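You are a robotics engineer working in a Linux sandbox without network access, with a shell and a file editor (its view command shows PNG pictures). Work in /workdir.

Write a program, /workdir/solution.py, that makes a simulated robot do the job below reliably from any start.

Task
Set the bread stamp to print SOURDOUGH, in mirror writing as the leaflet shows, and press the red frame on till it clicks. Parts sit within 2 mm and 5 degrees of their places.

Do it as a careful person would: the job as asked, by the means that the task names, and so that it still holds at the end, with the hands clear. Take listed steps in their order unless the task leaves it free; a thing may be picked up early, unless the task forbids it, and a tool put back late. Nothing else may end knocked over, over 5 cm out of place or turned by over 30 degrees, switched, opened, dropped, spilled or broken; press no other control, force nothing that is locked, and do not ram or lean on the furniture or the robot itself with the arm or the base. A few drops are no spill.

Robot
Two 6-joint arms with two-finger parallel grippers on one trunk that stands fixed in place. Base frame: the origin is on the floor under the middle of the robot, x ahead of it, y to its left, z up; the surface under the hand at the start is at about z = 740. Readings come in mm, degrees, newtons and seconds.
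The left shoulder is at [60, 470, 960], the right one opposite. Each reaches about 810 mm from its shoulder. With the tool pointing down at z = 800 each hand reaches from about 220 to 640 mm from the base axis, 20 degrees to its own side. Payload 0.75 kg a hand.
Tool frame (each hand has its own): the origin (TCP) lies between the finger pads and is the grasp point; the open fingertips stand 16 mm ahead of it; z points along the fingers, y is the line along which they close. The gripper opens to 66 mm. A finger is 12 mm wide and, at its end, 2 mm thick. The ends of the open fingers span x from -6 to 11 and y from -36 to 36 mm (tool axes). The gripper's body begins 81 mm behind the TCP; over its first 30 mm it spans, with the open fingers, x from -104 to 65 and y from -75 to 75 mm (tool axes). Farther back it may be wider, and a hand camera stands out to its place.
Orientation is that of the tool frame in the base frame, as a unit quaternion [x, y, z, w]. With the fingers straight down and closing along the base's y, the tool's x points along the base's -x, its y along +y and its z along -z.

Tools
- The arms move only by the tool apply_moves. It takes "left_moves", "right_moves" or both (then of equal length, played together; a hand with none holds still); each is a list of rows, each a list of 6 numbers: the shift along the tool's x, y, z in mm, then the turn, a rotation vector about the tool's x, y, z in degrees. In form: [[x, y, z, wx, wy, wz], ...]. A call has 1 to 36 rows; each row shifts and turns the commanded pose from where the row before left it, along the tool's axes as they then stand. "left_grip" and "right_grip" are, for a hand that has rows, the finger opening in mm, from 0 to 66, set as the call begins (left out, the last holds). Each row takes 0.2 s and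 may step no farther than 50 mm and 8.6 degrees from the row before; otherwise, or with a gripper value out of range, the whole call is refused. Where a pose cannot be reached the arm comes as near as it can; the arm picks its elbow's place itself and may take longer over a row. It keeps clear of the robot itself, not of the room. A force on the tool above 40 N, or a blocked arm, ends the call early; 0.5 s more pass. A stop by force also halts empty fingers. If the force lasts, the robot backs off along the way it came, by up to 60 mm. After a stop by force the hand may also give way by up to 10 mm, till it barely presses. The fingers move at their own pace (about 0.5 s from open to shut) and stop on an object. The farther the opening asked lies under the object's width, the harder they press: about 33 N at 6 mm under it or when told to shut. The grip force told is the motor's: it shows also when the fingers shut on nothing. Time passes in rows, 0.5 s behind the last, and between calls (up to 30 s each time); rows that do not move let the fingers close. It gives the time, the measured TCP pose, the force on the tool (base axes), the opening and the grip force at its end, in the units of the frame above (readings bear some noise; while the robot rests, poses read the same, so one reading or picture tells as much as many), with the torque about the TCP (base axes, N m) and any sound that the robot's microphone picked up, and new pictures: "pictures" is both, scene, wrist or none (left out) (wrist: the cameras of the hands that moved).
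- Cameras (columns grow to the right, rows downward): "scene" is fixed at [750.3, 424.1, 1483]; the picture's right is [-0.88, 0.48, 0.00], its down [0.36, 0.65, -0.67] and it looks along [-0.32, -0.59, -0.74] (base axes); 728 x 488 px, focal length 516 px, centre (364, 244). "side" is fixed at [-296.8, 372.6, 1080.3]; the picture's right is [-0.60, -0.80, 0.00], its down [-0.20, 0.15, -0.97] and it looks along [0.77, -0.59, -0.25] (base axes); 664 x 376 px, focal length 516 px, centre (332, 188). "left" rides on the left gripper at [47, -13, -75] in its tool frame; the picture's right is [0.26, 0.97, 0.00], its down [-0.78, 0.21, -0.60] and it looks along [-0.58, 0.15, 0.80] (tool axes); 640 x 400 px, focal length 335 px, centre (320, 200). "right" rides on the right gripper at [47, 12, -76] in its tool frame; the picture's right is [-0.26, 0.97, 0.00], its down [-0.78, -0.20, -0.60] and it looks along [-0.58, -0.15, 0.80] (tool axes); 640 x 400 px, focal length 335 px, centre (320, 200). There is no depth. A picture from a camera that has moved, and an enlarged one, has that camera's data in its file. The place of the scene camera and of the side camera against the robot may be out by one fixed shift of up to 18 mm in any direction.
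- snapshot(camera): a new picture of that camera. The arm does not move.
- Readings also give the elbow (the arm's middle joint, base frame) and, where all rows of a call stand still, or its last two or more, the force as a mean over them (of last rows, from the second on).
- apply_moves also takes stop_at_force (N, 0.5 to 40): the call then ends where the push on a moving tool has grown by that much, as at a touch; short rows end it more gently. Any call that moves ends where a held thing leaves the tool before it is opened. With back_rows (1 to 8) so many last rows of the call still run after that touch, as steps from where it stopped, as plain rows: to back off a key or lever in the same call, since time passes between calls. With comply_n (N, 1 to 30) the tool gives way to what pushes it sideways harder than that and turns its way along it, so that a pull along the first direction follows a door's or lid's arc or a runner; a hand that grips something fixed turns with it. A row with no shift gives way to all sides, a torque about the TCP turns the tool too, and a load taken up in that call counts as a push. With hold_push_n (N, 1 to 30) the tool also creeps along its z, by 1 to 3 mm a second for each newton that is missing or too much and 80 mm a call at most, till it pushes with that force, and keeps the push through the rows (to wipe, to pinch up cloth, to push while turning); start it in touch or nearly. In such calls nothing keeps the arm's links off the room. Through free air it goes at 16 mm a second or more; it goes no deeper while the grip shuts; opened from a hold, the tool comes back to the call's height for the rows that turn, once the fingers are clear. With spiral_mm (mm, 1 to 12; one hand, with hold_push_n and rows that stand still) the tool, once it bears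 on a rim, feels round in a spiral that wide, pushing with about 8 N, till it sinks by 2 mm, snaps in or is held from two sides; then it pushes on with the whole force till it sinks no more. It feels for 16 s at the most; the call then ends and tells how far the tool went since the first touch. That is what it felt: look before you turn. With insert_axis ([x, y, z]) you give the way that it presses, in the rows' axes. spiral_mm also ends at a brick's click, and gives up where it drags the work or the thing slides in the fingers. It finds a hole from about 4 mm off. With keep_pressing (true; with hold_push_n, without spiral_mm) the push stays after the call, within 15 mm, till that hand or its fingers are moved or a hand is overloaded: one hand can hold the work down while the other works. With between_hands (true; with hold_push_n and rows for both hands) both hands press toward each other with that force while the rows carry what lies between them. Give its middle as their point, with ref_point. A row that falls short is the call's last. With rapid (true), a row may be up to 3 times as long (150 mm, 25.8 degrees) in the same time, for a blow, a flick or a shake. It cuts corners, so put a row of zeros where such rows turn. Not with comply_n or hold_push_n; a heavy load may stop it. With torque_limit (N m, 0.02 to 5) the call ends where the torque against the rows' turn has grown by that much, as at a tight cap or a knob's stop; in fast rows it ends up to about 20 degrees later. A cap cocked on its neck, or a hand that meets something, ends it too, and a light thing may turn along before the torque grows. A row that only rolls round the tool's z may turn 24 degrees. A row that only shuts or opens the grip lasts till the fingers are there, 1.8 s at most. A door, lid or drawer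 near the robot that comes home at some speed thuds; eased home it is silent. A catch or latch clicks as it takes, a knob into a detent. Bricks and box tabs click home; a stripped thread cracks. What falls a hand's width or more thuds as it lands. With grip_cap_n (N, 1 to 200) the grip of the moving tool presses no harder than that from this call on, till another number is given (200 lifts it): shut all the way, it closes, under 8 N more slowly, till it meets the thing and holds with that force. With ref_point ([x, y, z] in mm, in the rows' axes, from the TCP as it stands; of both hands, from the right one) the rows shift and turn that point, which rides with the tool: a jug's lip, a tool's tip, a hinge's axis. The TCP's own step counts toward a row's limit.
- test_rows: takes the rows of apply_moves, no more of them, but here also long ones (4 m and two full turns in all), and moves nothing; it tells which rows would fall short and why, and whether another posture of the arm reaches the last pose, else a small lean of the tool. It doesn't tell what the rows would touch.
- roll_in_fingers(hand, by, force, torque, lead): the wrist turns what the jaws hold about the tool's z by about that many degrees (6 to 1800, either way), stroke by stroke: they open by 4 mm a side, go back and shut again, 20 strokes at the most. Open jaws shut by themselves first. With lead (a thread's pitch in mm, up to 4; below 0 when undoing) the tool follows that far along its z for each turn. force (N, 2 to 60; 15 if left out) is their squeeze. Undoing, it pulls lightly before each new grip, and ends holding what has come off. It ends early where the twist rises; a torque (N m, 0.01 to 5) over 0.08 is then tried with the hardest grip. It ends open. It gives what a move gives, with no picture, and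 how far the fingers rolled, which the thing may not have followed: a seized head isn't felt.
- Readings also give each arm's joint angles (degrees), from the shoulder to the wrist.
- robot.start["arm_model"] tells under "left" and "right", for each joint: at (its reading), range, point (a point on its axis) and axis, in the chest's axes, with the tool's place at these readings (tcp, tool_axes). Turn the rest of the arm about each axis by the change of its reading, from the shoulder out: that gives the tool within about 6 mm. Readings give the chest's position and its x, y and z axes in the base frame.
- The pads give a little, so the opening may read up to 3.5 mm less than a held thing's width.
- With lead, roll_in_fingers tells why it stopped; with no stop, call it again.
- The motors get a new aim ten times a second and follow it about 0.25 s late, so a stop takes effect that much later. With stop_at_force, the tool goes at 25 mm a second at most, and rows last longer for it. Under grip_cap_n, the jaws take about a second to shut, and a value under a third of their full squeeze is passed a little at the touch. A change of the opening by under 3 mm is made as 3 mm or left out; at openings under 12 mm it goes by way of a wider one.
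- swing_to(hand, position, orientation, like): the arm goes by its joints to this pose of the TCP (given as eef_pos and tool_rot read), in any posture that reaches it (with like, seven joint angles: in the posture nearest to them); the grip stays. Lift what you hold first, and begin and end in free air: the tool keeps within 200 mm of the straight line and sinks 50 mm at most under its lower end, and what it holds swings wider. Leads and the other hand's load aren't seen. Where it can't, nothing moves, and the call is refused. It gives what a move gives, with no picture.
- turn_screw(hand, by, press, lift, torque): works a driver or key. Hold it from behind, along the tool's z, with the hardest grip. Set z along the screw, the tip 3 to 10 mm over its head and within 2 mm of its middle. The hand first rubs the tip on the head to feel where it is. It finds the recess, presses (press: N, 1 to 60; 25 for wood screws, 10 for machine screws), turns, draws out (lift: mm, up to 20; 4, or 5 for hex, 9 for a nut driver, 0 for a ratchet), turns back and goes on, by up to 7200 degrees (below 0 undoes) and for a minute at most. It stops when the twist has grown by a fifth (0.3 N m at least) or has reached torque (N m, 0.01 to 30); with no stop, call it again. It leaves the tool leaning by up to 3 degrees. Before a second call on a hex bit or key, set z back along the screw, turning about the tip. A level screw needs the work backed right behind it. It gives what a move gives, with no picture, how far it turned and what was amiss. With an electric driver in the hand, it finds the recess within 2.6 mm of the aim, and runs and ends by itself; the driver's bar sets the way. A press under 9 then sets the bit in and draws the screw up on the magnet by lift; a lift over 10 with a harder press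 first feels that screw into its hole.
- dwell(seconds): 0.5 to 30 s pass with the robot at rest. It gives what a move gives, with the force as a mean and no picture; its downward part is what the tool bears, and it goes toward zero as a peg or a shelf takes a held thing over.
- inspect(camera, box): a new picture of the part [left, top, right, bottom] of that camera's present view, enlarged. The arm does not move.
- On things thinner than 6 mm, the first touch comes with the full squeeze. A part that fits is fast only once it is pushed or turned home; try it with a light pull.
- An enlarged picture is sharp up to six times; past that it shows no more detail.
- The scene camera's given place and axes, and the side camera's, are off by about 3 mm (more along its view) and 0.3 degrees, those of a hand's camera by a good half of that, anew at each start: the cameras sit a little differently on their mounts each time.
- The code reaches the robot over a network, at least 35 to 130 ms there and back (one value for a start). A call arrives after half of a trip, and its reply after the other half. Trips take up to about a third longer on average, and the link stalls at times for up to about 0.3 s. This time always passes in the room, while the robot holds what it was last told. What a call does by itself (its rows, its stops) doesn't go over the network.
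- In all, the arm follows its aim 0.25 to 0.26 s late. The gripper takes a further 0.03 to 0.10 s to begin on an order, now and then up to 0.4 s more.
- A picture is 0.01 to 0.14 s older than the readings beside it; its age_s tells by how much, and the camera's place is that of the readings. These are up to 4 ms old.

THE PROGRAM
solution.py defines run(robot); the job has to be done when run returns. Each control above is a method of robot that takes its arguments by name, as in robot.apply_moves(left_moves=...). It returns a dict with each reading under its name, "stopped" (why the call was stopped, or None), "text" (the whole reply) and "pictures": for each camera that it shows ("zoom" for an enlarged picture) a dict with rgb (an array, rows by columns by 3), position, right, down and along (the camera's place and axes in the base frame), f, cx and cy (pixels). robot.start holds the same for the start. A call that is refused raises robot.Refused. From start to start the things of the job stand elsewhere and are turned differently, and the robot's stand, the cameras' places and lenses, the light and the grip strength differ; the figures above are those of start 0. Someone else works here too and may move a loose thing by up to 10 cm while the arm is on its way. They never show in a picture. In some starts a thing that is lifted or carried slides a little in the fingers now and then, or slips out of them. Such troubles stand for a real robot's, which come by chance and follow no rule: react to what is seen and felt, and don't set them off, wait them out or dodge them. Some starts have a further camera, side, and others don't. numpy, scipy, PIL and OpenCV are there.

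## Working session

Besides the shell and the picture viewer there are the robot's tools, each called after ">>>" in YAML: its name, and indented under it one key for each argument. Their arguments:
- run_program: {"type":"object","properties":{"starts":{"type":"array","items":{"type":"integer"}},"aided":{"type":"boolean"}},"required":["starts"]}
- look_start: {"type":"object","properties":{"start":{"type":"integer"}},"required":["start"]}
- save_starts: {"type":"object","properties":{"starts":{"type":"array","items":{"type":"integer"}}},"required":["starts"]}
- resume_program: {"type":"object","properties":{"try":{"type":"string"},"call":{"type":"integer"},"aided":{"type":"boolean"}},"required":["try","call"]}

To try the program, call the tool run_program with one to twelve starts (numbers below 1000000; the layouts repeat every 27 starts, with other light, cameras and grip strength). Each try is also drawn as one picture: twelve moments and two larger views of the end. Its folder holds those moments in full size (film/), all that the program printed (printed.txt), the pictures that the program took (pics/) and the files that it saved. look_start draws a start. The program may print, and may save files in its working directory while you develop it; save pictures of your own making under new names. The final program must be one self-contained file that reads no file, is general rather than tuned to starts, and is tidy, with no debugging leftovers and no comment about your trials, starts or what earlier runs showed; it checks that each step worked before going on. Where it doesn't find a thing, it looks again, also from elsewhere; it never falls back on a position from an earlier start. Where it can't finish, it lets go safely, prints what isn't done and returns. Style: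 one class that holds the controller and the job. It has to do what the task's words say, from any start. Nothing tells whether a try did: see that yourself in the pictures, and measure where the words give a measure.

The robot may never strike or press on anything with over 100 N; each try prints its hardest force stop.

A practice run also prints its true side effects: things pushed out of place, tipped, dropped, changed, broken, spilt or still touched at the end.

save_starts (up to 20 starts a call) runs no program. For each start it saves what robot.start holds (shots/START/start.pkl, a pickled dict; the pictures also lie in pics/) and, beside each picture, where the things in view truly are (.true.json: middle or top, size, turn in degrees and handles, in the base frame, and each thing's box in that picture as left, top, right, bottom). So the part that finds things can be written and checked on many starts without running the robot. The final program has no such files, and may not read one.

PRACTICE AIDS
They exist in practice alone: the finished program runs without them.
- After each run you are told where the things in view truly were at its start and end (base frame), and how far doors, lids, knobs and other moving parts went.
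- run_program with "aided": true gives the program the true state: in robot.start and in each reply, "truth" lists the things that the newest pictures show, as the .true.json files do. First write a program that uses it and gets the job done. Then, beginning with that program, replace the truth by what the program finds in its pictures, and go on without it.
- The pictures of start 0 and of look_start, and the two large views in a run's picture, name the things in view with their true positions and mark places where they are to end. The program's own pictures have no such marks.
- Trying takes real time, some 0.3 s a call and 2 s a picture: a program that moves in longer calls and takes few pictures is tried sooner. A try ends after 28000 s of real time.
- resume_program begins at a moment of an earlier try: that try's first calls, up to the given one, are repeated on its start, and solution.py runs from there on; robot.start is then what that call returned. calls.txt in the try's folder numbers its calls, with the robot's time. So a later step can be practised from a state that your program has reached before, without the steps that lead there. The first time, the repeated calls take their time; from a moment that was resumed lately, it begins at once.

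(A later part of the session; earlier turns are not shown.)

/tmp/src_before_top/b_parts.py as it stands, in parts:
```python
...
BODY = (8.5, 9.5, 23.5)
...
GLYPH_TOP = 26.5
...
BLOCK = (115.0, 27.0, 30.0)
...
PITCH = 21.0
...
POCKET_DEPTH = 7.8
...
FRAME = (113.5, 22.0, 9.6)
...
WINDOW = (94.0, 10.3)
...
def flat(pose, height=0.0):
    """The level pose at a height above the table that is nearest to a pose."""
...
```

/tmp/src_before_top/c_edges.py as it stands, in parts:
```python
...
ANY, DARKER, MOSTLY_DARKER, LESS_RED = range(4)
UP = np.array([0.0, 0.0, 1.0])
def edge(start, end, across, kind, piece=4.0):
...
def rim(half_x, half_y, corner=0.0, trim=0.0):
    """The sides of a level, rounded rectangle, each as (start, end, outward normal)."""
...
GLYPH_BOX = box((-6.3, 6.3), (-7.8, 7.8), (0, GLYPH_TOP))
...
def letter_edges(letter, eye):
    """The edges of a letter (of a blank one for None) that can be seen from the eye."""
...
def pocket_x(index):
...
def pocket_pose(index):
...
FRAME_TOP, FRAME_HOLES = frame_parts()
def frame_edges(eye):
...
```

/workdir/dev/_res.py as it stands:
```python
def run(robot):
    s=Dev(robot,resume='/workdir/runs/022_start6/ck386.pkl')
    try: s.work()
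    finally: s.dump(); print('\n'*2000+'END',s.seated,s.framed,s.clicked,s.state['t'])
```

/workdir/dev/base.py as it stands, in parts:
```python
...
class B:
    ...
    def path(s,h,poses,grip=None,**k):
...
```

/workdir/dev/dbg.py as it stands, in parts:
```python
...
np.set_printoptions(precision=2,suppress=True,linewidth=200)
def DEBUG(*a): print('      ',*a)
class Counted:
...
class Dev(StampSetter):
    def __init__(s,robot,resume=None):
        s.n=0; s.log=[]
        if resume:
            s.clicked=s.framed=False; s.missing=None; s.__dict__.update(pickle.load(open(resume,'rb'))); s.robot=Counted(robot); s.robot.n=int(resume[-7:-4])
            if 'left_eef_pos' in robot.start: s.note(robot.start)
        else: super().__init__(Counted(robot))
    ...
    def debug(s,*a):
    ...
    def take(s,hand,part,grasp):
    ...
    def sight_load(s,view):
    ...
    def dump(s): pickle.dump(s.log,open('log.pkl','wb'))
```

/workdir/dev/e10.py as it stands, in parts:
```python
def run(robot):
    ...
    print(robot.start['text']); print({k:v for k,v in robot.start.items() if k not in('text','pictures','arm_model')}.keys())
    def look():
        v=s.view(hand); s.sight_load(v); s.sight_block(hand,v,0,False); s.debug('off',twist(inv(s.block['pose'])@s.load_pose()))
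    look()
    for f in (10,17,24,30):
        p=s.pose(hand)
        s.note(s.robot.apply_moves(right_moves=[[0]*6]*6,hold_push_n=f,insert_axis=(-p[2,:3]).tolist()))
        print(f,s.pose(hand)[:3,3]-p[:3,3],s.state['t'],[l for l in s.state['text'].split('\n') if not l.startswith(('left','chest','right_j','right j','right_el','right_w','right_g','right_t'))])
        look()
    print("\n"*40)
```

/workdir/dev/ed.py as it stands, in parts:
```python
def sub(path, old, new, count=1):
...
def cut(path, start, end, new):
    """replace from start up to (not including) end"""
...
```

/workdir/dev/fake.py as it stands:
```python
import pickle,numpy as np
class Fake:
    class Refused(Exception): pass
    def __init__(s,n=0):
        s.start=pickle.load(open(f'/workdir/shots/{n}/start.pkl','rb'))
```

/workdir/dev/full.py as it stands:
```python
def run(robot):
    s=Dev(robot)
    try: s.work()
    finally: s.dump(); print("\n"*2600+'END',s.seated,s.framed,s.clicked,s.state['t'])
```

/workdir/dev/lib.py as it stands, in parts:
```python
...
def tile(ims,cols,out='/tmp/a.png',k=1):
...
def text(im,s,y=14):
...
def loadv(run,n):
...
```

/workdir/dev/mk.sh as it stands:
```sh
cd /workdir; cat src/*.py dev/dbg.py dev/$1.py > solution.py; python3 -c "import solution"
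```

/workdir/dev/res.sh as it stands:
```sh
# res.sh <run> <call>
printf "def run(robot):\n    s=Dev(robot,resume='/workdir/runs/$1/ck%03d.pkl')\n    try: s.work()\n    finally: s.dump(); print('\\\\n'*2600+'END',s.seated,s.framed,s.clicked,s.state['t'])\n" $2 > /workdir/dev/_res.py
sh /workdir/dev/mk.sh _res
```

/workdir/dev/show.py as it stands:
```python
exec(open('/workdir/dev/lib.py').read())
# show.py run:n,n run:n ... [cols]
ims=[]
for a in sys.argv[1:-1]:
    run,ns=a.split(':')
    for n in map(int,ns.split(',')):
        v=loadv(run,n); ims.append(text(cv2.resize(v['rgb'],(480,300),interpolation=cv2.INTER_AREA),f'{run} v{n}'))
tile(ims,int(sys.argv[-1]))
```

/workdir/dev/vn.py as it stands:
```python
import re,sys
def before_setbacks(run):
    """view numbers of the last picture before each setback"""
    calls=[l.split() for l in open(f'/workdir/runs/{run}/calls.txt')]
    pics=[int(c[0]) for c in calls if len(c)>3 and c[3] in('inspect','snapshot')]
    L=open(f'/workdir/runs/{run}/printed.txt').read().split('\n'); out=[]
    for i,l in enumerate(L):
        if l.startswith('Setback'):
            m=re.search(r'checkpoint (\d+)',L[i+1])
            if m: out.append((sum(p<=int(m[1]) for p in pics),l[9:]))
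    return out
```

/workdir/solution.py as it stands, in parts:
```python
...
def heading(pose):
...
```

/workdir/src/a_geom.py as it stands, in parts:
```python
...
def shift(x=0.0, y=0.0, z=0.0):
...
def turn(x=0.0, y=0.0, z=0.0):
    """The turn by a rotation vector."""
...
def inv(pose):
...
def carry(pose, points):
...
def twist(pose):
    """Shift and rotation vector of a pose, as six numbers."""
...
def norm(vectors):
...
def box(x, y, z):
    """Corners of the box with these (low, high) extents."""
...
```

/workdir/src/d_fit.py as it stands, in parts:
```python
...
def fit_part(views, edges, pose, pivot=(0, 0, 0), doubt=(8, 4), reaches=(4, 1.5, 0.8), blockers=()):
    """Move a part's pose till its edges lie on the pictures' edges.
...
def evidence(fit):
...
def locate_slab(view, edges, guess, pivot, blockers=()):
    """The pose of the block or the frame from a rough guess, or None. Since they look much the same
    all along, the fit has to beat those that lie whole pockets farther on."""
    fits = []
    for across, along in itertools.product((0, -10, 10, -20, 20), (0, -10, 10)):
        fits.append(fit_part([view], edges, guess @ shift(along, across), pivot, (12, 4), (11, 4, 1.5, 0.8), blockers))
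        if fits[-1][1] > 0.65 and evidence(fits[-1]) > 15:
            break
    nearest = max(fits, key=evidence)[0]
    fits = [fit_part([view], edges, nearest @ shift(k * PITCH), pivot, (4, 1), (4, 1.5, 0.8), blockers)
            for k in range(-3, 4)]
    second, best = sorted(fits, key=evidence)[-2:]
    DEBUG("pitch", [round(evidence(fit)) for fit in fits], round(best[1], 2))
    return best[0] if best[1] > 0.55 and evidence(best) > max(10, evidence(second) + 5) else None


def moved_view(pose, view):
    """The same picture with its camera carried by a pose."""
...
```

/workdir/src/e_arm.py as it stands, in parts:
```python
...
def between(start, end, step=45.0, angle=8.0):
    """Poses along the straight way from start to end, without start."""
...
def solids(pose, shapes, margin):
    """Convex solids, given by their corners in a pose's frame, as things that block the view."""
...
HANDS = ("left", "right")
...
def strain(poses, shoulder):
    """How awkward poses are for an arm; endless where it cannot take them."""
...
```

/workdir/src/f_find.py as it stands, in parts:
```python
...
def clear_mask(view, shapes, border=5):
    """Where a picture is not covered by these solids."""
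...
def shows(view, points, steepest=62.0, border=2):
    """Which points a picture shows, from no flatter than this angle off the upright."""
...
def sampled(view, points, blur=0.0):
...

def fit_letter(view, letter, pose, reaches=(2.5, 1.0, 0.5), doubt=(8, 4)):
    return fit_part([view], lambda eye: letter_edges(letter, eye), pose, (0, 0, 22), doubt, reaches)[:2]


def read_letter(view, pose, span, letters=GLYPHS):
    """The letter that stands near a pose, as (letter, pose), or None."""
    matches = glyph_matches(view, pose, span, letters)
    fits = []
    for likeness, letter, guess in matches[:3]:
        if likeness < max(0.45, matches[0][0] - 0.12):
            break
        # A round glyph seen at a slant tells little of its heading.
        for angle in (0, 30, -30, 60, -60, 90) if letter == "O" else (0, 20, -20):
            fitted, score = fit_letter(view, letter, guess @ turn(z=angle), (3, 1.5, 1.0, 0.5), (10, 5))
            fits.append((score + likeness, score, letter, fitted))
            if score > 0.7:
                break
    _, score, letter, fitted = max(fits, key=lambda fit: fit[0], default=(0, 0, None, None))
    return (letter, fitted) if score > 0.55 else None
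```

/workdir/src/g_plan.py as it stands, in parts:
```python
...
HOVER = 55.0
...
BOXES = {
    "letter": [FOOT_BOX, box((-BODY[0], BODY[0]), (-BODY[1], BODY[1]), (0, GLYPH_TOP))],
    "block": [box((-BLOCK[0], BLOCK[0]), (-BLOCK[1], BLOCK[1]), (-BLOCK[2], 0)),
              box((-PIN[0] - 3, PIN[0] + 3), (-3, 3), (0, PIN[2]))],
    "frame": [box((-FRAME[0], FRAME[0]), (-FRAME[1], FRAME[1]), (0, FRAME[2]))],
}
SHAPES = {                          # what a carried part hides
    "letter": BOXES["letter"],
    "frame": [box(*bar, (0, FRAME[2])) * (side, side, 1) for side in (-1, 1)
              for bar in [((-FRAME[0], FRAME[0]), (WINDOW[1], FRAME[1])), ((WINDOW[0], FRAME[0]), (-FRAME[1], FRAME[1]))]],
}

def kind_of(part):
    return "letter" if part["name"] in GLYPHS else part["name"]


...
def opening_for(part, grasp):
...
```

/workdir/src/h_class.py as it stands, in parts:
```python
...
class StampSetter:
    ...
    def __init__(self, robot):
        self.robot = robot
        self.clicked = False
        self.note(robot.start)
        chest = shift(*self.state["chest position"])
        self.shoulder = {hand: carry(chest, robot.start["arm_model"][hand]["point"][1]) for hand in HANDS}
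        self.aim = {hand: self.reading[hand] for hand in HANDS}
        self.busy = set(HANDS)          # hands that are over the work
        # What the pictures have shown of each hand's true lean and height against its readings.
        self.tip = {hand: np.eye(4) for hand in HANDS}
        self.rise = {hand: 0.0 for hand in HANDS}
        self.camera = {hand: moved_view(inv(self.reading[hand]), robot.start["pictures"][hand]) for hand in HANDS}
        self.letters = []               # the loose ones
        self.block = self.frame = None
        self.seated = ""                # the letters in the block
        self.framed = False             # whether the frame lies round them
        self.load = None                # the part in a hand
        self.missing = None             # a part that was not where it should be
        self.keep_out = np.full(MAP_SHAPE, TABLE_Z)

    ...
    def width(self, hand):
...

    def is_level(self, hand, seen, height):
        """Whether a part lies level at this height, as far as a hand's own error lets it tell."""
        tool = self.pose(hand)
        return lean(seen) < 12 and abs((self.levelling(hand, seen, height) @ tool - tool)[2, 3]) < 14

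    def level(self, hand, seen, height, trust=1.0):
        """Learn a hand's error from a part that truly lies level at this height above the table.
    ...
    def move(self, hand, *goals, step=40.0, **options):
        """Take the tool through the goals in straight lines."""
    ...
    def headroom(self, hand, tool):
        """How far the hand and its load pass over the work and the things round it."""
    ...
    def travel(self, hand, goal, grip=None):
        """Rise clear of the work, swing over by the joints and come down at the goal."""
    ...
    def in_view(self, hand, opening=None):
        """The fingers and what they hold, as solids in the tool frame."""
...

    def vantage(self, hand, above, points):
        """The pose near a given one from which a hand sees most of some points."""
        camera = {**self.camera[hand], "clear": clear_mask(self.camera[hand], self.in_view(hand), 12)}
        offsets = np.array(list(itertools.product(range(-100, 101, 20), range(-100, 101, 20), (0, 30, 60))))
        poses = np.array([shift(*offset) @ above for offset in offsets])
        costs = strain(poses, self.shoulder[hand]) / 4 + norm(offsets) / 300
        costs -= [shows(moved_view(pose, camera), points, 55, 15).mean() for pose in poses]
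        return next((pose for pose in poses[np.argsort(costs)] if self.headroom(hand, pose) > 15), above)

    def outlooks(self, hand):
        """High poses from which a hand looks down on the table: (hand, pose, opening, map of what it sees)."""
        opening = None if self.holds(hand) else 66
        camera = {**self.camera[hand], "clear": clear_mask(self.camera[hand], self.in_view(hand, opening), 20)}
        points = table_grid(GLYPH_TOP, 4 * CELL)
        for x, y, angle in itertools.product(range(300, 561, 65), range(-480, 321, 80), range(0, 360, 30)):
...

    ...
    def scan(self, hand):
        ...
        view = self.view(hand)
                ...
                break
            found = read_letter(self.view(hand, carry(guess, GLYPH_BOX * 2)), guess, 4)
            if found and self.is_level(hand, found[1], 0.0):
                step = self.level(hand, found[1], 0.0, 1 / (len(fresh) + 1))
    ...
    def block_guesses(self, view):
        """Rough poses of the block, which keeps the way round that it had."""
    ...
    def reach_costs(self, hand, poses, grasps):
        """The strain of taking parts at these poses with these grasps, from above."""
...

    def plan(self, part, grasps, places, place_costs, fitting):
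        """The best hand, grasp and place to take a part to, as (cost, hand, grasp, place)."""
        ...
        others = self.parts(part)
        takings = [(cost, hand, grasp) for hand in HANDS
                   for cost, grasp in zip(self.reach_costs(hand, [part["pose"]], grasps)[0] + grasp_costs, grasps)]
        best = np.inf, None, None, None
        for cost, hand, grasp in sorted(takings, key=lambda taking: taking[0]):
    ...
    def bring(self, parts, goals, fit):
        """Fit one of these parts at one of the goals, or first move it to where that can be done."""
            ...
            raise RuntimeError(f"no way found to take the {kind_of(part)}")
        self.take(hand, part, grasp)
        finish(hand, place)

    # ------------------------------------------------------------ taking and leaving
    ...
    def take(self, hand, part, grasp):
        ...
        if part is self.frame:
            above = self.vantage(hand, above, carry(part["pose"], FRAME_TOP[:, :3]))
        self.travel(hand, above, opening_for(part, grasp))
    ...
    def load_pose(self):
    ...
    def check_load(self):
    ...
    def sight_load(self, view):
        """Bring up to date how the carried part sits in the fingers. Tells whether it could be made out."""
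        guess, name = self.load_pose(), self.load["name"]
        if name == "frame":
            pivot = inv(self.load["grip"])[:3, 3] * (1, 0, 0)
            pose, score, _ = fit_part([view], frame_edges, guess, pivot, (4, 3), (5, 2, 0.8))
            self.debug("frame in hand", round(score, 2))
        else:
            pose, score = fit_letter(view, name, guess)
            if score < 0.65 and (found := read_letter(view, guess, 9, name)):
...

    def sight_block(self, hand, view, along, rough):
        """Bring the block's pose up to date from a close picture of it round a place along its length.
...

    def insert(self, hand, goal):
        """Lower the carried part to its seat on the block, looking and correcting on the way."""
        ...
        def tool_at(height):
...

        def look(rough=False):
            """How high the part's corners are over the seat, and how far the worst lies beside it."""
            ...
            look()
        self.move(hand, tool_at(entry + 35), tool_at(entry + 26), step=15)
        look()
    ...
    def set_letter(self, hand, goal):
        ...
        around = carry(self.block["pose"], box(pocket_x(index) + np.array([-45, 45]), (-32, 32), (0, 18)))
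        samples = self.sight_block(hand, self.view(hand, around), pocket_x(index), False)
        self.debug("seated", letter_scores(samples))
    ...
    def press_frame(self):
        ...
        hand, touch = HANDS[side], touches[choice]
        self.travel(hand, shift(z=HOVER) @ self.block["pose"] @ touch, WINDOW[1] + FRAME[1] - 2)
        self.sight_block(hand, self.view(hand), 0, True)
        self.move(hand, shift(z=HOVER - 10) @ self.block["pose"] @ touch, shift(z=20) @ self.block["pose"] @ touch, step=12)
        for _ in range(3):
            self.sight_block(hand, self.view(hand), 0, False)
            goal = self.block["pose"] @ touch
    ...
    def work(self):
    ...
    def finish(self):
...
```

View /tmp/a.png

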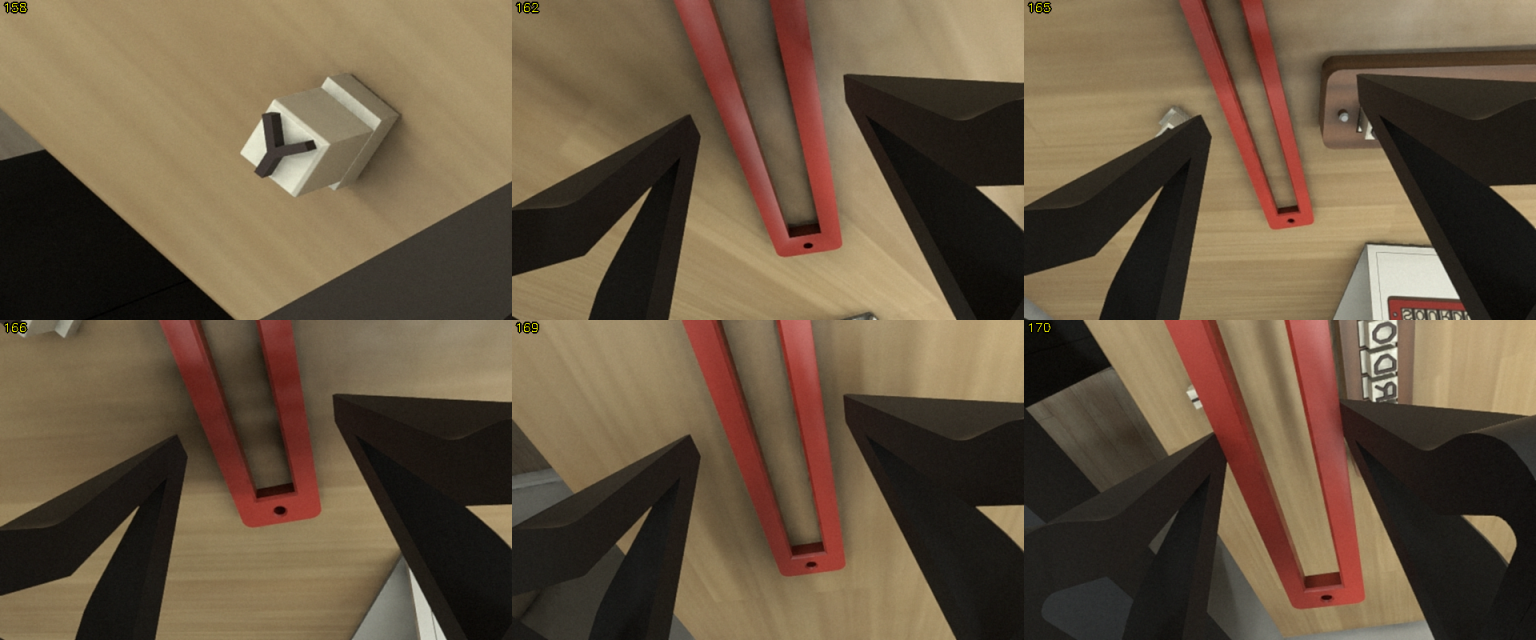

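```bash
cd /workdir; cat > dev/t19.py <<'E'
exec(open('/workdir/dev/lib.py').read())
import re
from multiprocessing import Pool
def one(d):
    out=[]; ref=None
    for l in open(d+'/printed.txt'):
        if l.startswith('TAKE'): ref=None
        m=re.match(r'\s+v(\d+) off \[(.*)\]',l)
        if not m: continue
        o=[float(x) for x in m[2].split()]; v=loadv(d,int(m[1]))
        if v['load']['name']=='frame' or o[2]>22: continue
        if ref is None: ref=v['load']['grip']; cur=[ref]*3; nm=v['load']['name']
        B=v['block']['pose']
        blk=solids(B,BOXES['block'][:1],1.0)+[s for k in range(len(v['seated'])) for s in solids(B@pocket_pose(k),BOXES['letter'][1:],1.0)]
        row=[o[2]]
        for k,(b,db) in enumerate((((),(8,4)),(blk,(8,4)),(blk,(1.5,1.5)))):
            p,sc,_=fit_part([v],lambda e:letter_edges(nm,e),v['tool']@cur[k],(0,0,22),db,(2.5,1,.5),b)
            cur[k]=inv(v['tool'])@p; t=twist(inv(ref)@cur[k]); row+=[norm(t[:2]),t[2],norm(t[3:]),sc]
        out.append(row)
    return out
if __name__=='__main__':
    R=np.array(sum(Pool(2).map(one,sorted(glob.glob('runs/024*'))),[]))
    for nm,m in(('air',R[:,0]>9),('rim',(R[:,0]<9)&(R[:,0]>5.5)),('in',R[:,0]<5.5)):
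        print(nm,m.sum())
        for k in range(3): print('  ',[np.percentile(np.abs(R[m,1+4*k+j]),[50,90,100]).round(1).tolist() for j in range(3)],np.percentile(R[m,4+4*k],[0,5,50]))
E
OMP_NUM_THREADS=1 python3 dev/t19.py
```

```text
air 135
   [[0.3, 0.6, 2.4], [0.2, 0.5, 2.1], [0.2, 0.6, 3.7]] [0.66 0.7  0.81]
   [[0.3, 0.5, 1.1], [0.2, 0.5, 1.3], [0.2, 0.7, 1.6]] [0.69 0.73 0.82]
   [[0.3, 0.5, 0.7], [0.2, 0.4, 0.9], [0.2, 0.4, 0.7]] [0.69 0.73 0.82]
rim 61
   [[0.3, 0.7, 2.6], [0.2, 0.6, 1.5], [0.3, 1.0, 2.3]] [0.67 0.7  0.81]
   [[0.3, 0.7, 1.2], [0.3, 0.7, 0.9], [0.5, 1.0, 1.6]] [0.73 0.74 0.81]
   [[0.3, 0.5, 0.9], [0.2, 0.6, 0.8], [0.3, 0.5, 0.8]] [0.71 0.74 0.81]
in 142
   [[0.9, 2.6, 3.8], [0.5, 2.1, 3.1], [1.4, 3.2, 4.9]] [0.6  0.65 0.76]
   [[0.4, 0.8, 1.4], [0.2, 0.5, 1.1], [0.7, 1.6, 2.2]] [0.67 0.71 0.82]
   [[0.3, 0.5, 1.1], [0.2, 0.4, 0.8], [0.5, 0.8, 1.2]] [0.67 0.71 0.81]
```

```bash
cd /workdir; cat > /tmp/e5.py <<'E'
import sys; sys.path.insert(0,'/workdir/dev')
from ed import *
cut('d','''    fits = [fit_part([view], edges, nearest''','''    return best[0] if best[1] > 0.55''','''    fits = [fit_part([view], edges, nearest @ shift(k * PITCH / 3), pivot, (4, 1), (4, 1.5, 0.8), blockers)
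            for k in range(-9, 10)]
    best = max(fits, key=evidence)
    second = max((fit for fit in fits if norm((fit[0] - best[0])[:3, 3]) > PITCH / 2), key=evidence, default=best)
    DEBUG("pitch", [round(evidence(fit)) for fit in (second, best)], round(best[1], 2))
''')
sub('d','has to beat those that lie whole pockets farther on','has to beat those that lie farther on')
sub('f','''def fit_letter(view, letter, pose, reaches=(2.5, 1.0, 0.5), doubt=(8, 4)):
    return fit_part([view], lambda eye: letter_edges(letter, eye), pose, (0, 0, 22), doubt, reaches)[:2]''',
'''def fit_letter(view, letter, pose, doubt, reaches, blockers=()):
    return fit_part([view], lambda eye: letter_edges(letter, eye), pose, (0, 0, 22), doubt, reaches, blockers)[:2]''')
sub('f','guess @ turn(z=angle), (3, 1.5, 1.0, 0.5), (10, 5))','guess @ turn(z=angle), (10, 5), (3, 1.5, 1.0, 0.5))')
sub('g','''def kind_of(part):''','''def stamp_shapes(count):
    """The block and the row of so many letters in it."""
    row = box((pocket_x(count - 1) - BODY[0], pocket_x(0) + BODY[0]), (-BODY[1], BODY[1]), (0, GLYPH_TOP - POCKET_DEPTH))
    return BOXES["block"][:1] + [row] * (count > 0)


def kind_of(part):''')
sub('h','''        guess, name = self.load_pose(), self.load["name"]
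''','''        guess, name = self.load_pose(), self.load["name"]
        stamp = solids(self.block["pose"], stamp_shapes(len(self.seated)), 1.0)
''')
sub('h','guess, pivot, (4, 3), (5, 2, 0.8))','guess, pivot, (4, 3), (5, 2, 0.8), stamp)')
sub('h','fit_letter(view, name, guess)','fit_letter(view, name, guess, (3, 2.5), (2.5, 1.0, 0.5), stamp)')
sub('h','def is_level(self, hand, seen, height):','def is_level(self, hand, seen, height, slack=28.0):')
sub('h','[2, 3]) < 14','[2, 3]) < slack')
sub('h','self.is_level(hand, found[1], 0.0)','self.is_level(hand, found[1], 0.0, 14.0)')
cut('h','    def vantage(','    def outlooks(','''    def vantages(self, hand, above, points, opening=None):
        """Three poses round a given one from which a hand sees much of some points, the best first."""
        camera = {**self.camera[hand], "clear": clear_mask(self.camera[hand], self.in_view(hand, opening), 12)}
        offsets = np.array(list(itertools.product(range(-100, 101, 20), range(-100, 101, 20), (0, 30, 60))))
        poses = np.array([shift(*offset) @ above for offset in offsets])
        costs = strain(poses, self.shoulder[hand]) / 4 + norm(offsets) / 400
        costs -= [shows(moved_view(pose, camera), points, 55, 15).mean() for pose in poses]
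        chosen = []
        for pose in poses[np.argsort(costs)[:np.isfinite(costs).sum()]]:
            if len(chosen) < 3 and all(norm((pose - other)[:3, 3]) > 55 for other in chosen):
                chosen += [pose] * bool(self.headroom(hand, pose) > 15)
        return chosen or [above]

''')
sub('h','above = self.vantage(hand, above, carry(part["pose"], FRAME_TOP[:, :3]))','above = self.vantages(hand, above, carry(part["pose"], FRAME_TOP[:, :3]), opening_for(part, grasp))[0]')
cut('h','    def sight_block','    def insert','''    def sight_block(self, hand, view, along, guess=None):
        """Bring the block's pose up to date from a close picture of it round a place along its length.
        Gives the edge samples that were looked for, with how well each was found."""
        pose = self.block["pose"] if guess is None else guess
        blockers = self.blockers() + (solids(pose, SHAPES["frame"], 1.5) if self.framed else [])
        pose, score, samples = fit_part([view], self.block_model, pose, (along, 0, 0), (5, 1.5), (6, 2, 0.6), blockers)
        self.debug("block", round(score, 2), len(samples))
        if score < 0.45 or len(samples) < 30 or not self.is_level(hand, pose, BLOCK[2]):
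            self.missing = self.block
            raise RuntimeError("the block cannot be made out")
        self.block["pose"] = flat(self.level(hand, pose, BLOCK[2]) @ pose, BLOCK[2])
        return samples

    def approach_block(self, hand, vantages, along, opening=None):
        """Go to the block and find it anew, from one of these poses."""
        for vantage in vantages:
            self.travel(hand, vantage, opening)
            view = self.view(hand)
            if self.load:
                self.check_load()
                self.sight_load(view)
            for guess in [self.block["pose"]] + self.block_guesses(view):
                pose = locate_slab(view, self.block_model, guess, (along, 0, 0), self.blockers())
                if pose is not None and self.is_level(hand, pose, BLOCK[2]):
                    self.sight_block(hand, view, along, pose)
                    return
        self.missing = self.block
        raise RuntimeError("the block is not where it was")

''')
cut('h','        def look(rough','        self.move(hand, tool_at(entry + 35)','''        def look():
            """How high the part's corners are over the seat, and how far the worst lies beside it."""
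            self.check_load()
            around = np.vstack([carry(self.load_pose(), GLYPH_BOX * 1.4),
                                carry(self.block["pose"] @ seat, box((-35, 35), (-30, 30), (8, 8)))])
            view = self.view(hand, None if is_frame else around)
            if not self.sight_load(view):
                raise RuntimeError(f"the {self.load['name']} cannot be made out in the fingers")
            self.sight_block(hand, view, seat[0, 3])
            off = carry(inv(self.block["pose"] @ seat) @ self.load_pose(), corners) - corners
            self.debug("off", twist(inv(self.block["pose"] @ seat) @ self.load_pose()))
            return off[:, 2].mean(), np.abs(off[:, :2]).max()

        stretch = range(-90, 91, 15) if is_frame else seat[0, 3] + np.arange(-10, 51, 10)
        landmarks = carry(self.block["pose"], box(stretch, range(-30, 31, 15), (0, 15)))
        self.approach_block(hand, self.vantages(hand, tool_at(entry + 55), landmarks), seat[0, 3])
        if not np.isfinite(strain(tool_at(0), self.shoulder[hand])):
            raise RuntimeError(f"the place of the {self.load['name']} is out of reach")
        while norm((tool_at(0) - self.pose(hand))[:2, 3]) > 55:
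            self.move(hand, between(self.pose(hand), tool_at(entry + 40), 55)[0])
            look()
''')
sub('h','pocket_x(index), False)','pocket_x(index))')
sub('h','''        self.travel(hand, shift(z=HOVER) @ self.block["pose"] @ touch, WINDOW[1] + FRAME[1] - 2)
        self.sight_block(hand, self.view(hand), 0, True)
''','''        vantages = [shift(z=HOVER + extra) @ self.block["pose"] @ touch for extra in (0, 50)]
        self.approach_block(hand, vantages, 0, WINDOW[1] + FRAME[1] - 2)
''')
sub('h','self.view(hand), 0, False)','self.view(hand), 0)')
sub('h','''        self.keep_out = np.full''','''        self.failures = []              # hands and grasps that have not worked for the part in question
        self.keep_out = np.full''')
sub('h','''        takings = [(cost, hand, grasp) for hand in HANDS
                   for cost, grasp in zip(self.reach_costs(hand, [part["pose"]], grasps)[0] + grasp_costs, grasps)]
''','''        takings = [(cost + self.misgivings(hand, grasp), hand, grasp) for hand in HANDS
                   for cost, grasp in zip(self.reach_costs(hand, [part["pose"]], grasps)[0] + grasp_costs, grasps)]
''')
sub('h','''    def plan(self,''','''    def misgivings(self, hand, grasp):
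        """What speaks against a grasp, since ones like it have failed."""
        return sum(0.25 * np.exp(-(norm(twist(inv(grasp) @ other)) / 15) ** 2)
                   for failed, other in self.failures if failed == hand)

    def plan(self,''')
sub('h','''        self.take(hand, part, grasp)
        finish(hand, place)
''','''        self.failures.append((hand, grasp))
        self.take(hand, part, grasp)
        finish(hand, place)
        self.failures = [] if finish == fit else self.failures[:-1]
''')
sub('/workdir/dev/dbg.py',"s.missing=None;","s.missing=None; s.failures=[];")
sub('/workdir/dev/dbg.py',"def DEBUG(*a)","""import builtins
def print(*a):
    with open('dbg.txt','a') as f: builtins.print(*a,file=f)
    if str(a[0]).startswith(('END','Done','Not done')): builtins.print(*a)
def DEBUG(*a)""")
open('/workdir/dev/full.py','w').write('''def run(robot):
    s=Dev(robot)
    try: s.work()
    finally: s.dump(); print('END',s.seated,s.framed,s.clicked,s.state['t'])
''')
open('/workdir/dev/res.sh','w').write('''# res.sh <run> <call>
printf "def run(robot):\\n    s=Dev(robot,resume='/workdir/runs/$1/ck%03d.pkl')\\n    try: s.work()\\n    finally: s.dump(); print('END',s.seated,s.framed,s.clicked,s.state['t'])\\n" $2 > /workdir/dev/_res.py
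sh /workdir/dev/mk.sh _res
''')
sub('/workdir/dev/brief.py','printed.txt','dbg.txt'); sub('/workdir/dev/vn.py','printed.txt','dbg.txt')
E
python3 /tmp/e5.py; for d in runs/02[1-4]*; do cp $d/printed.txt $d/dbg.txt; done; sh dev/res.sh 024_start42 477; cat > dev/t20.py <<'E'
exec(open('/workdir/dev/lib.py').read())
import re
# frame face: strength of the chamfer's outer edge
CH=np.vstack([edge(a+UP*FRAME[2],b+UP*FRAME[2],-o,ANY,5) for a,b,o in rim(WINDOW[0]+1.2,WINDOW[1]+1.2,trim=2)])
def face(v,g):
    p=locate_slab(v,frame_edges,g,(0,0,0))
    if p is None: return None
    p=fit_part([v],lambda e:(r:=frame_edges(e))[(np.abs(r[:,:2])>np.add(WINDOW,3)).any(1)],p,(0,0,0),(1,1),(1.5,.8))[0]
    return p
def DEBUG(*a): pass
ims=[]
for run,ns in (('024_start45',(154,155,161,162,165,166,168,169)),('024_start42',(176,)),):
  for n in ns:
    v=loadv(run,n); p=face(v,v['frame']['pose'])
    if p is None: print(n,'none'); continue
    x,y=np.meshgrid(np.arange(-20,116,.2),np.arange(-24,24,.2)); sx=1 if (v['along']@p[:3,0])>0 else -1
    im=sampled(v,carry(p,np.dstack([x*sx,y,0*x+FRAME[2]]))).astype(np.uint8); ims.append(text(np.ascontiguousarray(im),f'{n} {norm(v["position"]-p[:3,3]):.0f}'))
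tile(ims,2)
E
python3 dev/t20.py
```

```text
(no output)
```

>>> resume_program:
  try: "024_start42"
  call: 477

```text
start 42: the program ran to its end; ended at 838 s after 90 calls; force stops 0; side effects: none; picture: runs/025_start42/film.png
truly, at the start (base frame, mm): bread stamp block middle [481.0, -130.0, 758.0], turned -85.0 degrees; letter s block middle [481.0, 27.0, 753.0], turned 129.0 degrees; letter o block middle [600.0, -291.0, 753.0], turned 152.0 degrees; letter u block middle [409.0, -301.0, 753.0], turned 175.0 degrees; letter r block middle [355.0, -190.0, 753.0], turned 94.0 degrees; letter d block middle [277.0, -195.0, 753.0], turned -74.0 degrees; letter o block middle [335.0, 106.0, 753.0], turned 66.0 degrees; letter u block middle [402.0, -217.0, 753.0], turned 159.0 degrees; letter g block middle [357.0, -225.0, 753.0], turned -88.0 degrees; letter h block middle [386.0, -53.0, 753.0], turned 96.0 degrees; stamp frame middle [578.0, -76.0, 745.0], turned -82.0 degrees; letter e block middle [482.0, -335.0, 753.0], turned -98.0 degrees; letter y block middle [327.0, -155.0, 753.0], turned -85.0 degrees; thermometer middle [362.0, 205.0, 748.0], turned -82.0 degrees; green mailer right inner wall middle [402.0, 303.0, 741.0], turned to 0.0 degrees (shut 90.0, open 0.0); green mailer right wall top middle [402.0, 335.0, 741.0], turned to 0.0 degrees (shut 90.0, open 0.0)
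truly, at the end (base frame, mm): bread stamp block middle [478.0, -130.0, 758.0], turned -86.0 degrees; letter s block middle [485.0, -214.0, 774.0], turned 94.0 degrees; letter o block middle [483.0, -193.0, 774.0], turned -86.0 degrees; letter u block middle [481.0, -172.0, 774.0], turned -86.0 degrees; letter r block middle [480.0, -151.0, 774.0], turned -86.0 degrees; letter d block middle [479.0, -130.0, 774.0], turned -86.0 degrees; letter o block middle [477.0, -109.0, 774.0], turned 94.0 degrees; letter u block middle [475.0, -89.0, 774.0], turned -86.0 degrees; letter g block middle [474.0, -68.0, 774.0], turned -86.0 degrees; letter h block middle [472.0, -46.0, 774.0], turned 95.0 degrees; stamp frame middle [480.0, -140.0, 787.0], turned -86.0 degrees; green mailer right front ear middle [320.0, 376.0, 741.0], turned to -0.0 degrees (shut 90.0, open 0.0); green mailer front wall middle [319.0, 490.0, 741.0], turned to 0.0 degrees (shut 90.0, open 0.0); green mailer right outer wall middle [402.0, 367.0, 741.0], turned to -0.0 degrees (shut 90.0, open 0.0); green mailer middle [402.0, 490.0, 741.0], turned -90.0 degrees; green mailer right wall top middle [402.0, 335.0, 741.0], turned to 0.0 degrees (shut 90.0, open 0.0)
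truly, parts that move: green mailer right inner wall turns from 90 (shut) to 0 (open) degrees: 0 at the start, 0 to 0 on the way, 0 at the end; green mailer right wall top turns from 90 (shut) to 0 (open) degrees: 0 at the start, 0 to 0 on the way, 0 at the end; green mailer right front ear turns from 90 (shut) to 0 (open) degrees: -0 at the start, -0 to -0 on the way, -0 at the end; green mailer front wall turns from 90 (shut) to 0 (open) degrees: 0 at the start, 0 to 0 on the way, 0 at the end; green mailer right outer wall turns from 90 (shut) to 0 (open) degrees: -0 at the start, -0 to -0 on the way, -0 at the end
Not done: the letters are set, but the frame has not clicked home.
END SOURDOUGH False False 837.7
```

View /tmp/a.png

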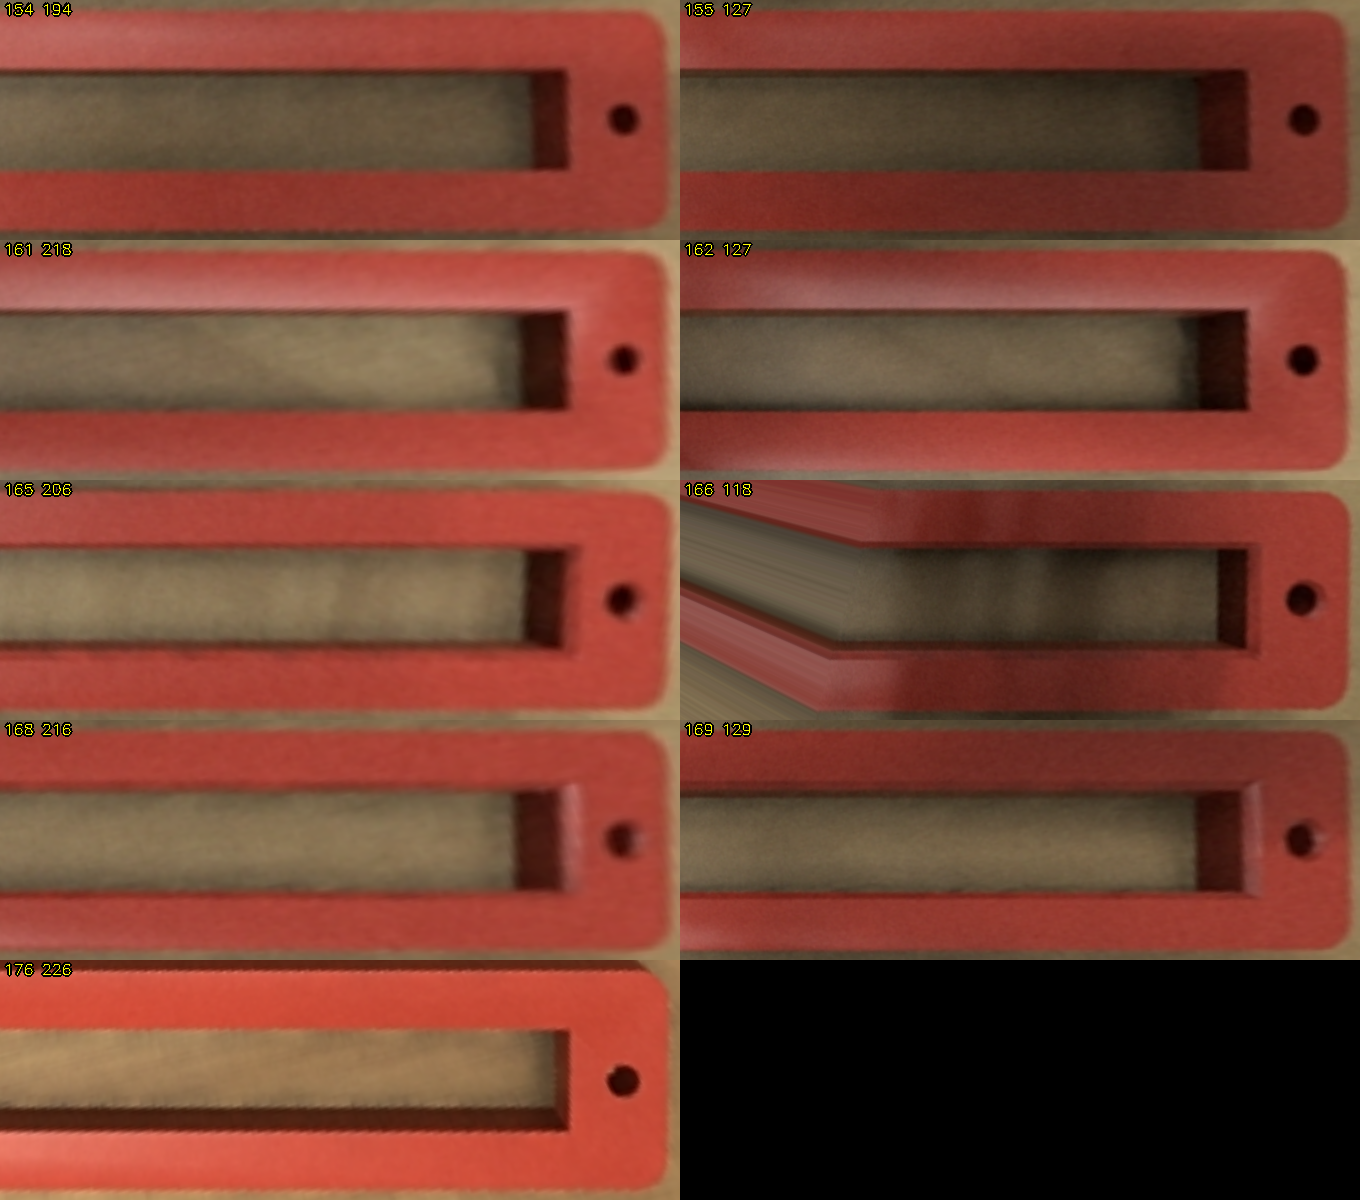

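```bash
cd /workdir; cut -c1-150 runs/025_start42/dbg.txt | grep -v "^   t=" | head -50
```

```text
      checkpoint 477 step
TAKE right frame [586. -93.] -84 spin 90 tilt -14 x 104 q [29. 68. 44. -6. 57. 26.] cpu 4.3
       pitch [84, 124] 0.95
   width 18.4
      v178 frame in hand 0.87
      v178 load moved [-0.83 -0.59  0.26 -0.35  0.17 -0.39]
      checkpoint 494 step
TAKE right frame [ 564. -400.] -150 spin 180 tilt -0 x 0 q [  8.  58.  65.   0.  58. -22.] cpu 6.0
       pitch [91, 129] 0.94
   width 42.8
HEARD 504 [] stopped in row 13 (right hand): the held thing left the tool; the commanded pose is now the measured one {}
Setback: the right arm was stopped: stopped in row 13 (right hand): the held thing left the tool; the commanded pose is now the measured one
      checkpoint 504 step
Setback: the frame is not in the fingers
      checkpoint 504 step
       pitch [71, 75] 0.73
       pitch [67, 74] 0.72
       pitch [53, 58] 0.67
      checkpoint 513 step
Setback: no way found to take the frame
      checkpoint 513 step
       pitch [63, 76] 0.75
      checkpoint 518 step
Setback: no way found to take the frame
      checkpoint 518 step
       pitch [61, 74] 0.75
      checkpoint 523 step
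Setback: no way found to take the frame
      checkpoint 523 step
       pitch [56, 71] 0.73
      checkpoint 528 step
Setback: no way found to take the frame
      checkpoint 528 step
       pitch [58, 72] 0.74
      checkpoint 533 step
Setback: no way found to take the frame
      checkpoint 533 step
       pitch [61, 75] 0.75
      checkpoint 538 step
Setback: no way found to take the frame
      checkpoint 538 step
       pitch [60, 73] 0.75
      checkpoint 543 step
Setback: no way found to take the frame
      checkpoint 543 step
       pitch [57, 73] 0.75
      checkpoint 548 step
Setback: no way found to take the frame
      checkpoint 548 step
       pitch [57, 74] 0.75
```

```bash
cd /workdir; sed -n '/checkpoint 494/,/checkpoint 504/p' runs/025_start42/dbg.txt | cut -c1-150; grep -n "^50[0-5] \|^49[6-9] " runs/025_start42/calls.txt | cut -c1-120;  grep "^47[0-3] " runs/024_start45/calls.txt | cut -c1-120; cat > dev/t21.py <<'E'
import sys; sys.path[:0]=['/workdir','/workdir/dev']
from fake import Fake
from solution import *
from builtins import print
for run,n in (('025_start42',504),('024_start45',473)):
    s=Dev(Fake(6),resume=f'runs/{run}/ck{n}.pkl')
    print(s.pose('right')[:3,3],heading(s.load_pose()),s.load_pose()[:3,3],s.state['right_contact_force'],s.state['right_wrist_torque'],s.state['right_width'],s.state['t'],s.block['pose'][:3,3])
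    print(s.state['text'][:300])
E
python3 dev/t21.py
```

```text
      checkpoint 494 step
TAKE right frame [ 564. -400.] -150 spin 180 tilt -0 x 0 q [  8.  58.  65.   0.  58. -22.] cpu 6.0
   t=713.0 #496 r n=16 err [-0.1   2.   -0.16] q [ 0.21  0.13 -0.18  0.16  0.22  0.01] F [0.6, 1.1, 4.1]
       pitch [91, 129] 0.94
   t=716.8 #498 r n=8 err [-1.34 -1.82  0.02] q [-0.22  0.02 -0.03  0.11  0.49 -0.35] F [-1.6, -0.6, 2.6]
   t=718.9 #500 r n=5 err [0.66 0.97 0.84] q [ 0.06 -0.06 -0.08  0.12 -0.03  0.12] F [-3.1, 0.8, 3.6]
   t=721.8 #502 r n=3 err [0.5 0.2 0.1] q [ 0.01  0.01 -0.05  0.01 -0.08 -0.11] F [1.1, -0.3, -6.2]
   width 42.8
HEARD 504 [] stopped in row 13 (right hand): the held thing left the tool; the commanded pose is now the measured one {}
Setback: the right arm was stopped: stopped in row 13 (right hand): the held thing left the tool; the commanded pose is now the measured one
      checkpoint 504 step
496:496 713.0 s apply_moves
497:497 713.1 s snapshot
498:498 716.8 s apply_moves
499:499 716.8 s snapshot
500:500 718.9 s apply_moves
501:501 720.2 s apply_moves
502:502 721.8 s apply_moves
503:503 722.6 s swing_to
504:504 726.2 s apply_moves
505:505 727.5 s swing_to
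470 736.6 s apply_moves
471 738.2 s apply_moves
472 739.0 s swing_to
473 743.2 s apply_movesTraceback (most recent call last):
  File "/workdir/dev/t21.py", line 7, in <module>
    print(s.pose('right')[:3,3],heading(s.load_pose()),s.load_pose()[:3,3],s.state['right_contact_force'],s.state['right_wrist_torque'],s.state['right_width'],s.state['t'],s.block['pose'][:3,3])
                                        ~~~~~~~~~~~^^
  File "/workdir/solution.py", line 1313, in load_pose
    return self.pose(self.load["hand"]) @ self.load["grip"]
                     ~~~~~~~~~^^^^^^^^
TypeError: 'NoneType' object is not subscriptable
```

```bash
cd /workdir; sed -i "s/heading(s.load_pose()),s.load_pose()\[:3,3\]/heading(s.missing['pose']),s.missing['pose'][:3,3]/" dev/t21.py; python3 dev/t21.py; python3 dev/show.py 025_start42:181,182,183,184 2
```

```text
[ 386.4  -290.8  1008.73] -89.26524181193568 [ 476.09 -135.43  841.99] [0.3, 0.6, -0.3] [-0.01, -0.04, 0.01] 65.9 0.0 [ 474.98 -136.4   770.  ]
t: 0.0
left_eef_pos: [342.2, 87.1, 978.0]
left_tool_rot: [0.001, 1.0, 0.009, -0.006]
left_contact_force: [0.4, 0.5, 0.4]
left_wrist_torque: [0.01, 0.0, 0.02]
left_width: 65.9
left_gripper_force: 0.1
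left_joint angles: [53.6, 25.1, 0.0, 70.3, 0.0, 85.8, 53.5]
left_elbow: [168.1, 323.9, 1206.0]
right_
[ 386.4  -290.8  1010.57] -20.48992949162017 [ 496.2  -217.41  864.8 ] [0.3, 0.6, -0.3] [-0.01, -0.04, 0.01] 65.9 0.0 [ 485.55 -114.82  770.  ]
t: 0.0
left_eef_pos: [342.2, 87.1, 978.0]
left_tool_rot: [0.001, 1.0, 0.009, -0.006]
left_contact_force: [0.4, 0.5, 0.4]
left_wrist_torque: [0.01, 0.0, 0.02]
left_width: 65.9
left_gripper_force: 0.1
left_joint angles: [53.6, 25.1, 0.0, 70.3, 0.0, 85.8, 53.5]
left_elbow: [168.1, 323.9, 1206.0]
right_
```

View /tmp/a.png

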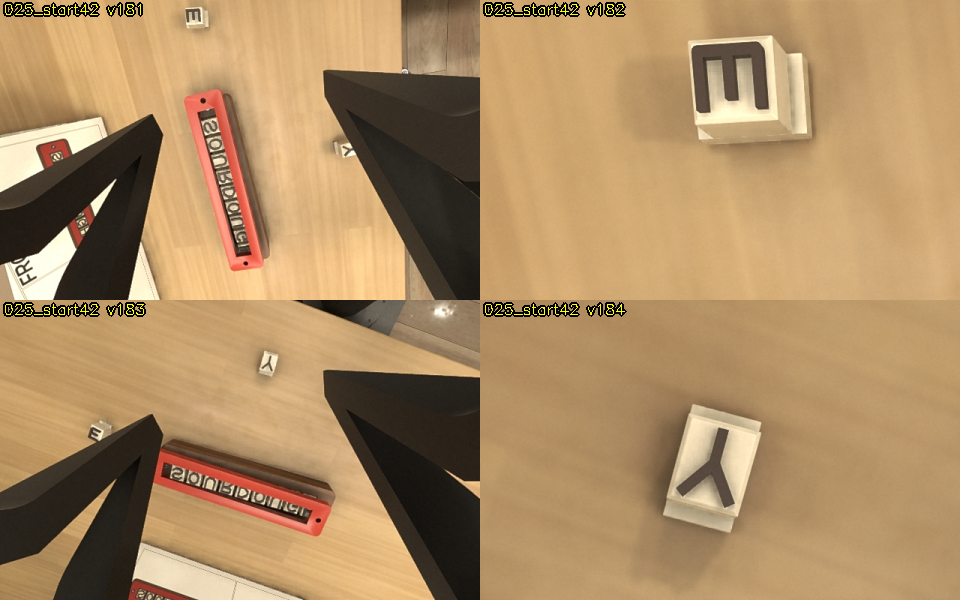

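```bash
cd /workdir; cat > dev/x1.py <<'E'
def run(robot):
    s=Dev(robot,resume='/workdir/runs/025_start42/ck494.pkl')
    def fit(hand,goal):
        a=s.pose(hand); s.sight_load(s.view(hand)); g=s.load['grip']; print('grip',twist(inv(g)))
        b=shift(z=70)@goal@inv(g)
        for k in range(8):
            s.travel(hand,(b,a)[k%2]); s.sight_load(s.view(hand)); print('SW',k,twist(inv(g)@s.load['grip']),s.width(hand),s.state[hand+'_gripper_force'])
    try: s.bring([s.frame],[s.block['pose'],s.block['pose']@turn(z=180)],fit)
    except RuntimeError as e: print('END',e,s.state['t'])
E
sh dev/mk.sh x1
```

```text
(no output)
```

>>> resume_program:
  try: "025_start42"
  call: 494

```text
start 42: the program ran to its end; ended at 757 s after 33 calls; force stops 0; side effects: bs frame is still touched; picture: runs/026_start42/film.png
truly, at the start (base frame, mm): bread stamp block middle [481.0, -130.0, 758.0], turned -85.0 degrees; letter s block middle [481.0, 27.0, 753.0], turned 129.0 degrees; letter o block middle [600.0, -291.0, 753.0], turned 152.0 degrees; letter u block middle [409.0, -301.0, 753.0], turned 175.0 degrees; letter r block middle [355.0, -190.0, 753.0], turned 94.0 degrees; letter d block middle [277.0, -195.0, 753.0], turned -74.0 degrees; letter o block middle [335.0, 106.0, 753.0], turned 66.0 degrees; letter u block middle [402.0, -217.0, 753.0], turned 159.0 degrees; letter g block middle [357.0, -225.0, 753.0], turned -88.0 degrees; letter h block middle [386.0, -53.0, 753.0], turned 96.0 degrees; stamp frame middle [578.0, -76.0, 745.0], turned -82.0 degrees; letter e block middle [482.0, -335.0, 753.0], turned -98.0 degrees; letter y block middle [327.0, -155.0, 753.0], turned -85.0 degrees; thermometer middle [362.0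, 205.0, 748.0], turned -82.0 degrees; green mailer right inner wall middle [402.0, 303.0, 741.0], turned to 0.0 degrees (shut 90.0, open 0.0); green mailer right wall top middle [402.0, 335.0, 741.0], turned to 0.0 degrees (shut 90.0, open 0.0)
truly, at the end (base frame, mm): bread stamp block middle [478.0, -130.0, 758.0], turned -86.0 degrees; letter s block middle [484.0, -214.0, 774.0], turned 94.0 degrees; letter o block middle [483.0, -193.0, 774.0], turned -86.0 degrees; letter u block middle [481.0, -172.0, 774.0], turned -86.0 degrees; letter r block middle [480.0, -151.0, 774.0], turned -86.0 degrees; letter d block middle [478.0, -130.0, 774.0], turned -86.0 degrees; letter o block middle [477.0, -109.0, 774.0], turned 94.0 degrees; letter u block middle [475.0, -89.0, 774.0], turned -86.0 degrees; letter g block middle [474.0, -68.0, 774.0], turned -86.0 degrees; letter h block middle [472.0, -46.0, 774.0], turned 95.0 degrees; stamp frame middle [561.0, -394.0, 774.0], turned -146.0 degrees; letter e block middle [482.0, -335.0, 753.0], turned -98.0 degrees; green mailer right front ear middle [320.0, 376.0, 741.0], turned to -0.0 degrees (shut 90.0, open 0.0); green mailer front wall middle [319.0, 490.0, 741.0], turned to 0.0 degrees (shut 90.0, open 0.0); green mailer right outer wall middle [402.0, 367.0, 741.0], turned to -0.0 degrees (shut 90.0, open 0.0); green mailer middle [402.0, 490.0, 741.0], turned -90.0 degrees
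truly, parts that move: green mailer right inner wall turns from 90 (shut) to 0 (open) degrees: 0 at the start, 0 to 0 on the way, 0 at the end; green mailer right wall top turns from 90 (shut) to 0 (open) degrees: 0 at the start, 0 to 0 on the way, 0 at the end; green mailer right front ear turns from 90 (shut) to 0 (open) degrees: -0 at the start, -0 to -0 on the way, -0 at the end; green mailer front wall turns from 90 (shut) to 0 (open) degrees: 0 at the start, 0 to 0 on the way, 0 at the end; green mailer right outer wall turns from 90 (shut) to 0 (open) degrees: -0 at the start, -0 to -0 on the way, -0 at the end; green mailer right back ear turns from 90 (shut) to 0 (open) degrees: 0 at the start, 0 to 0 on the way, 0 at the end
```

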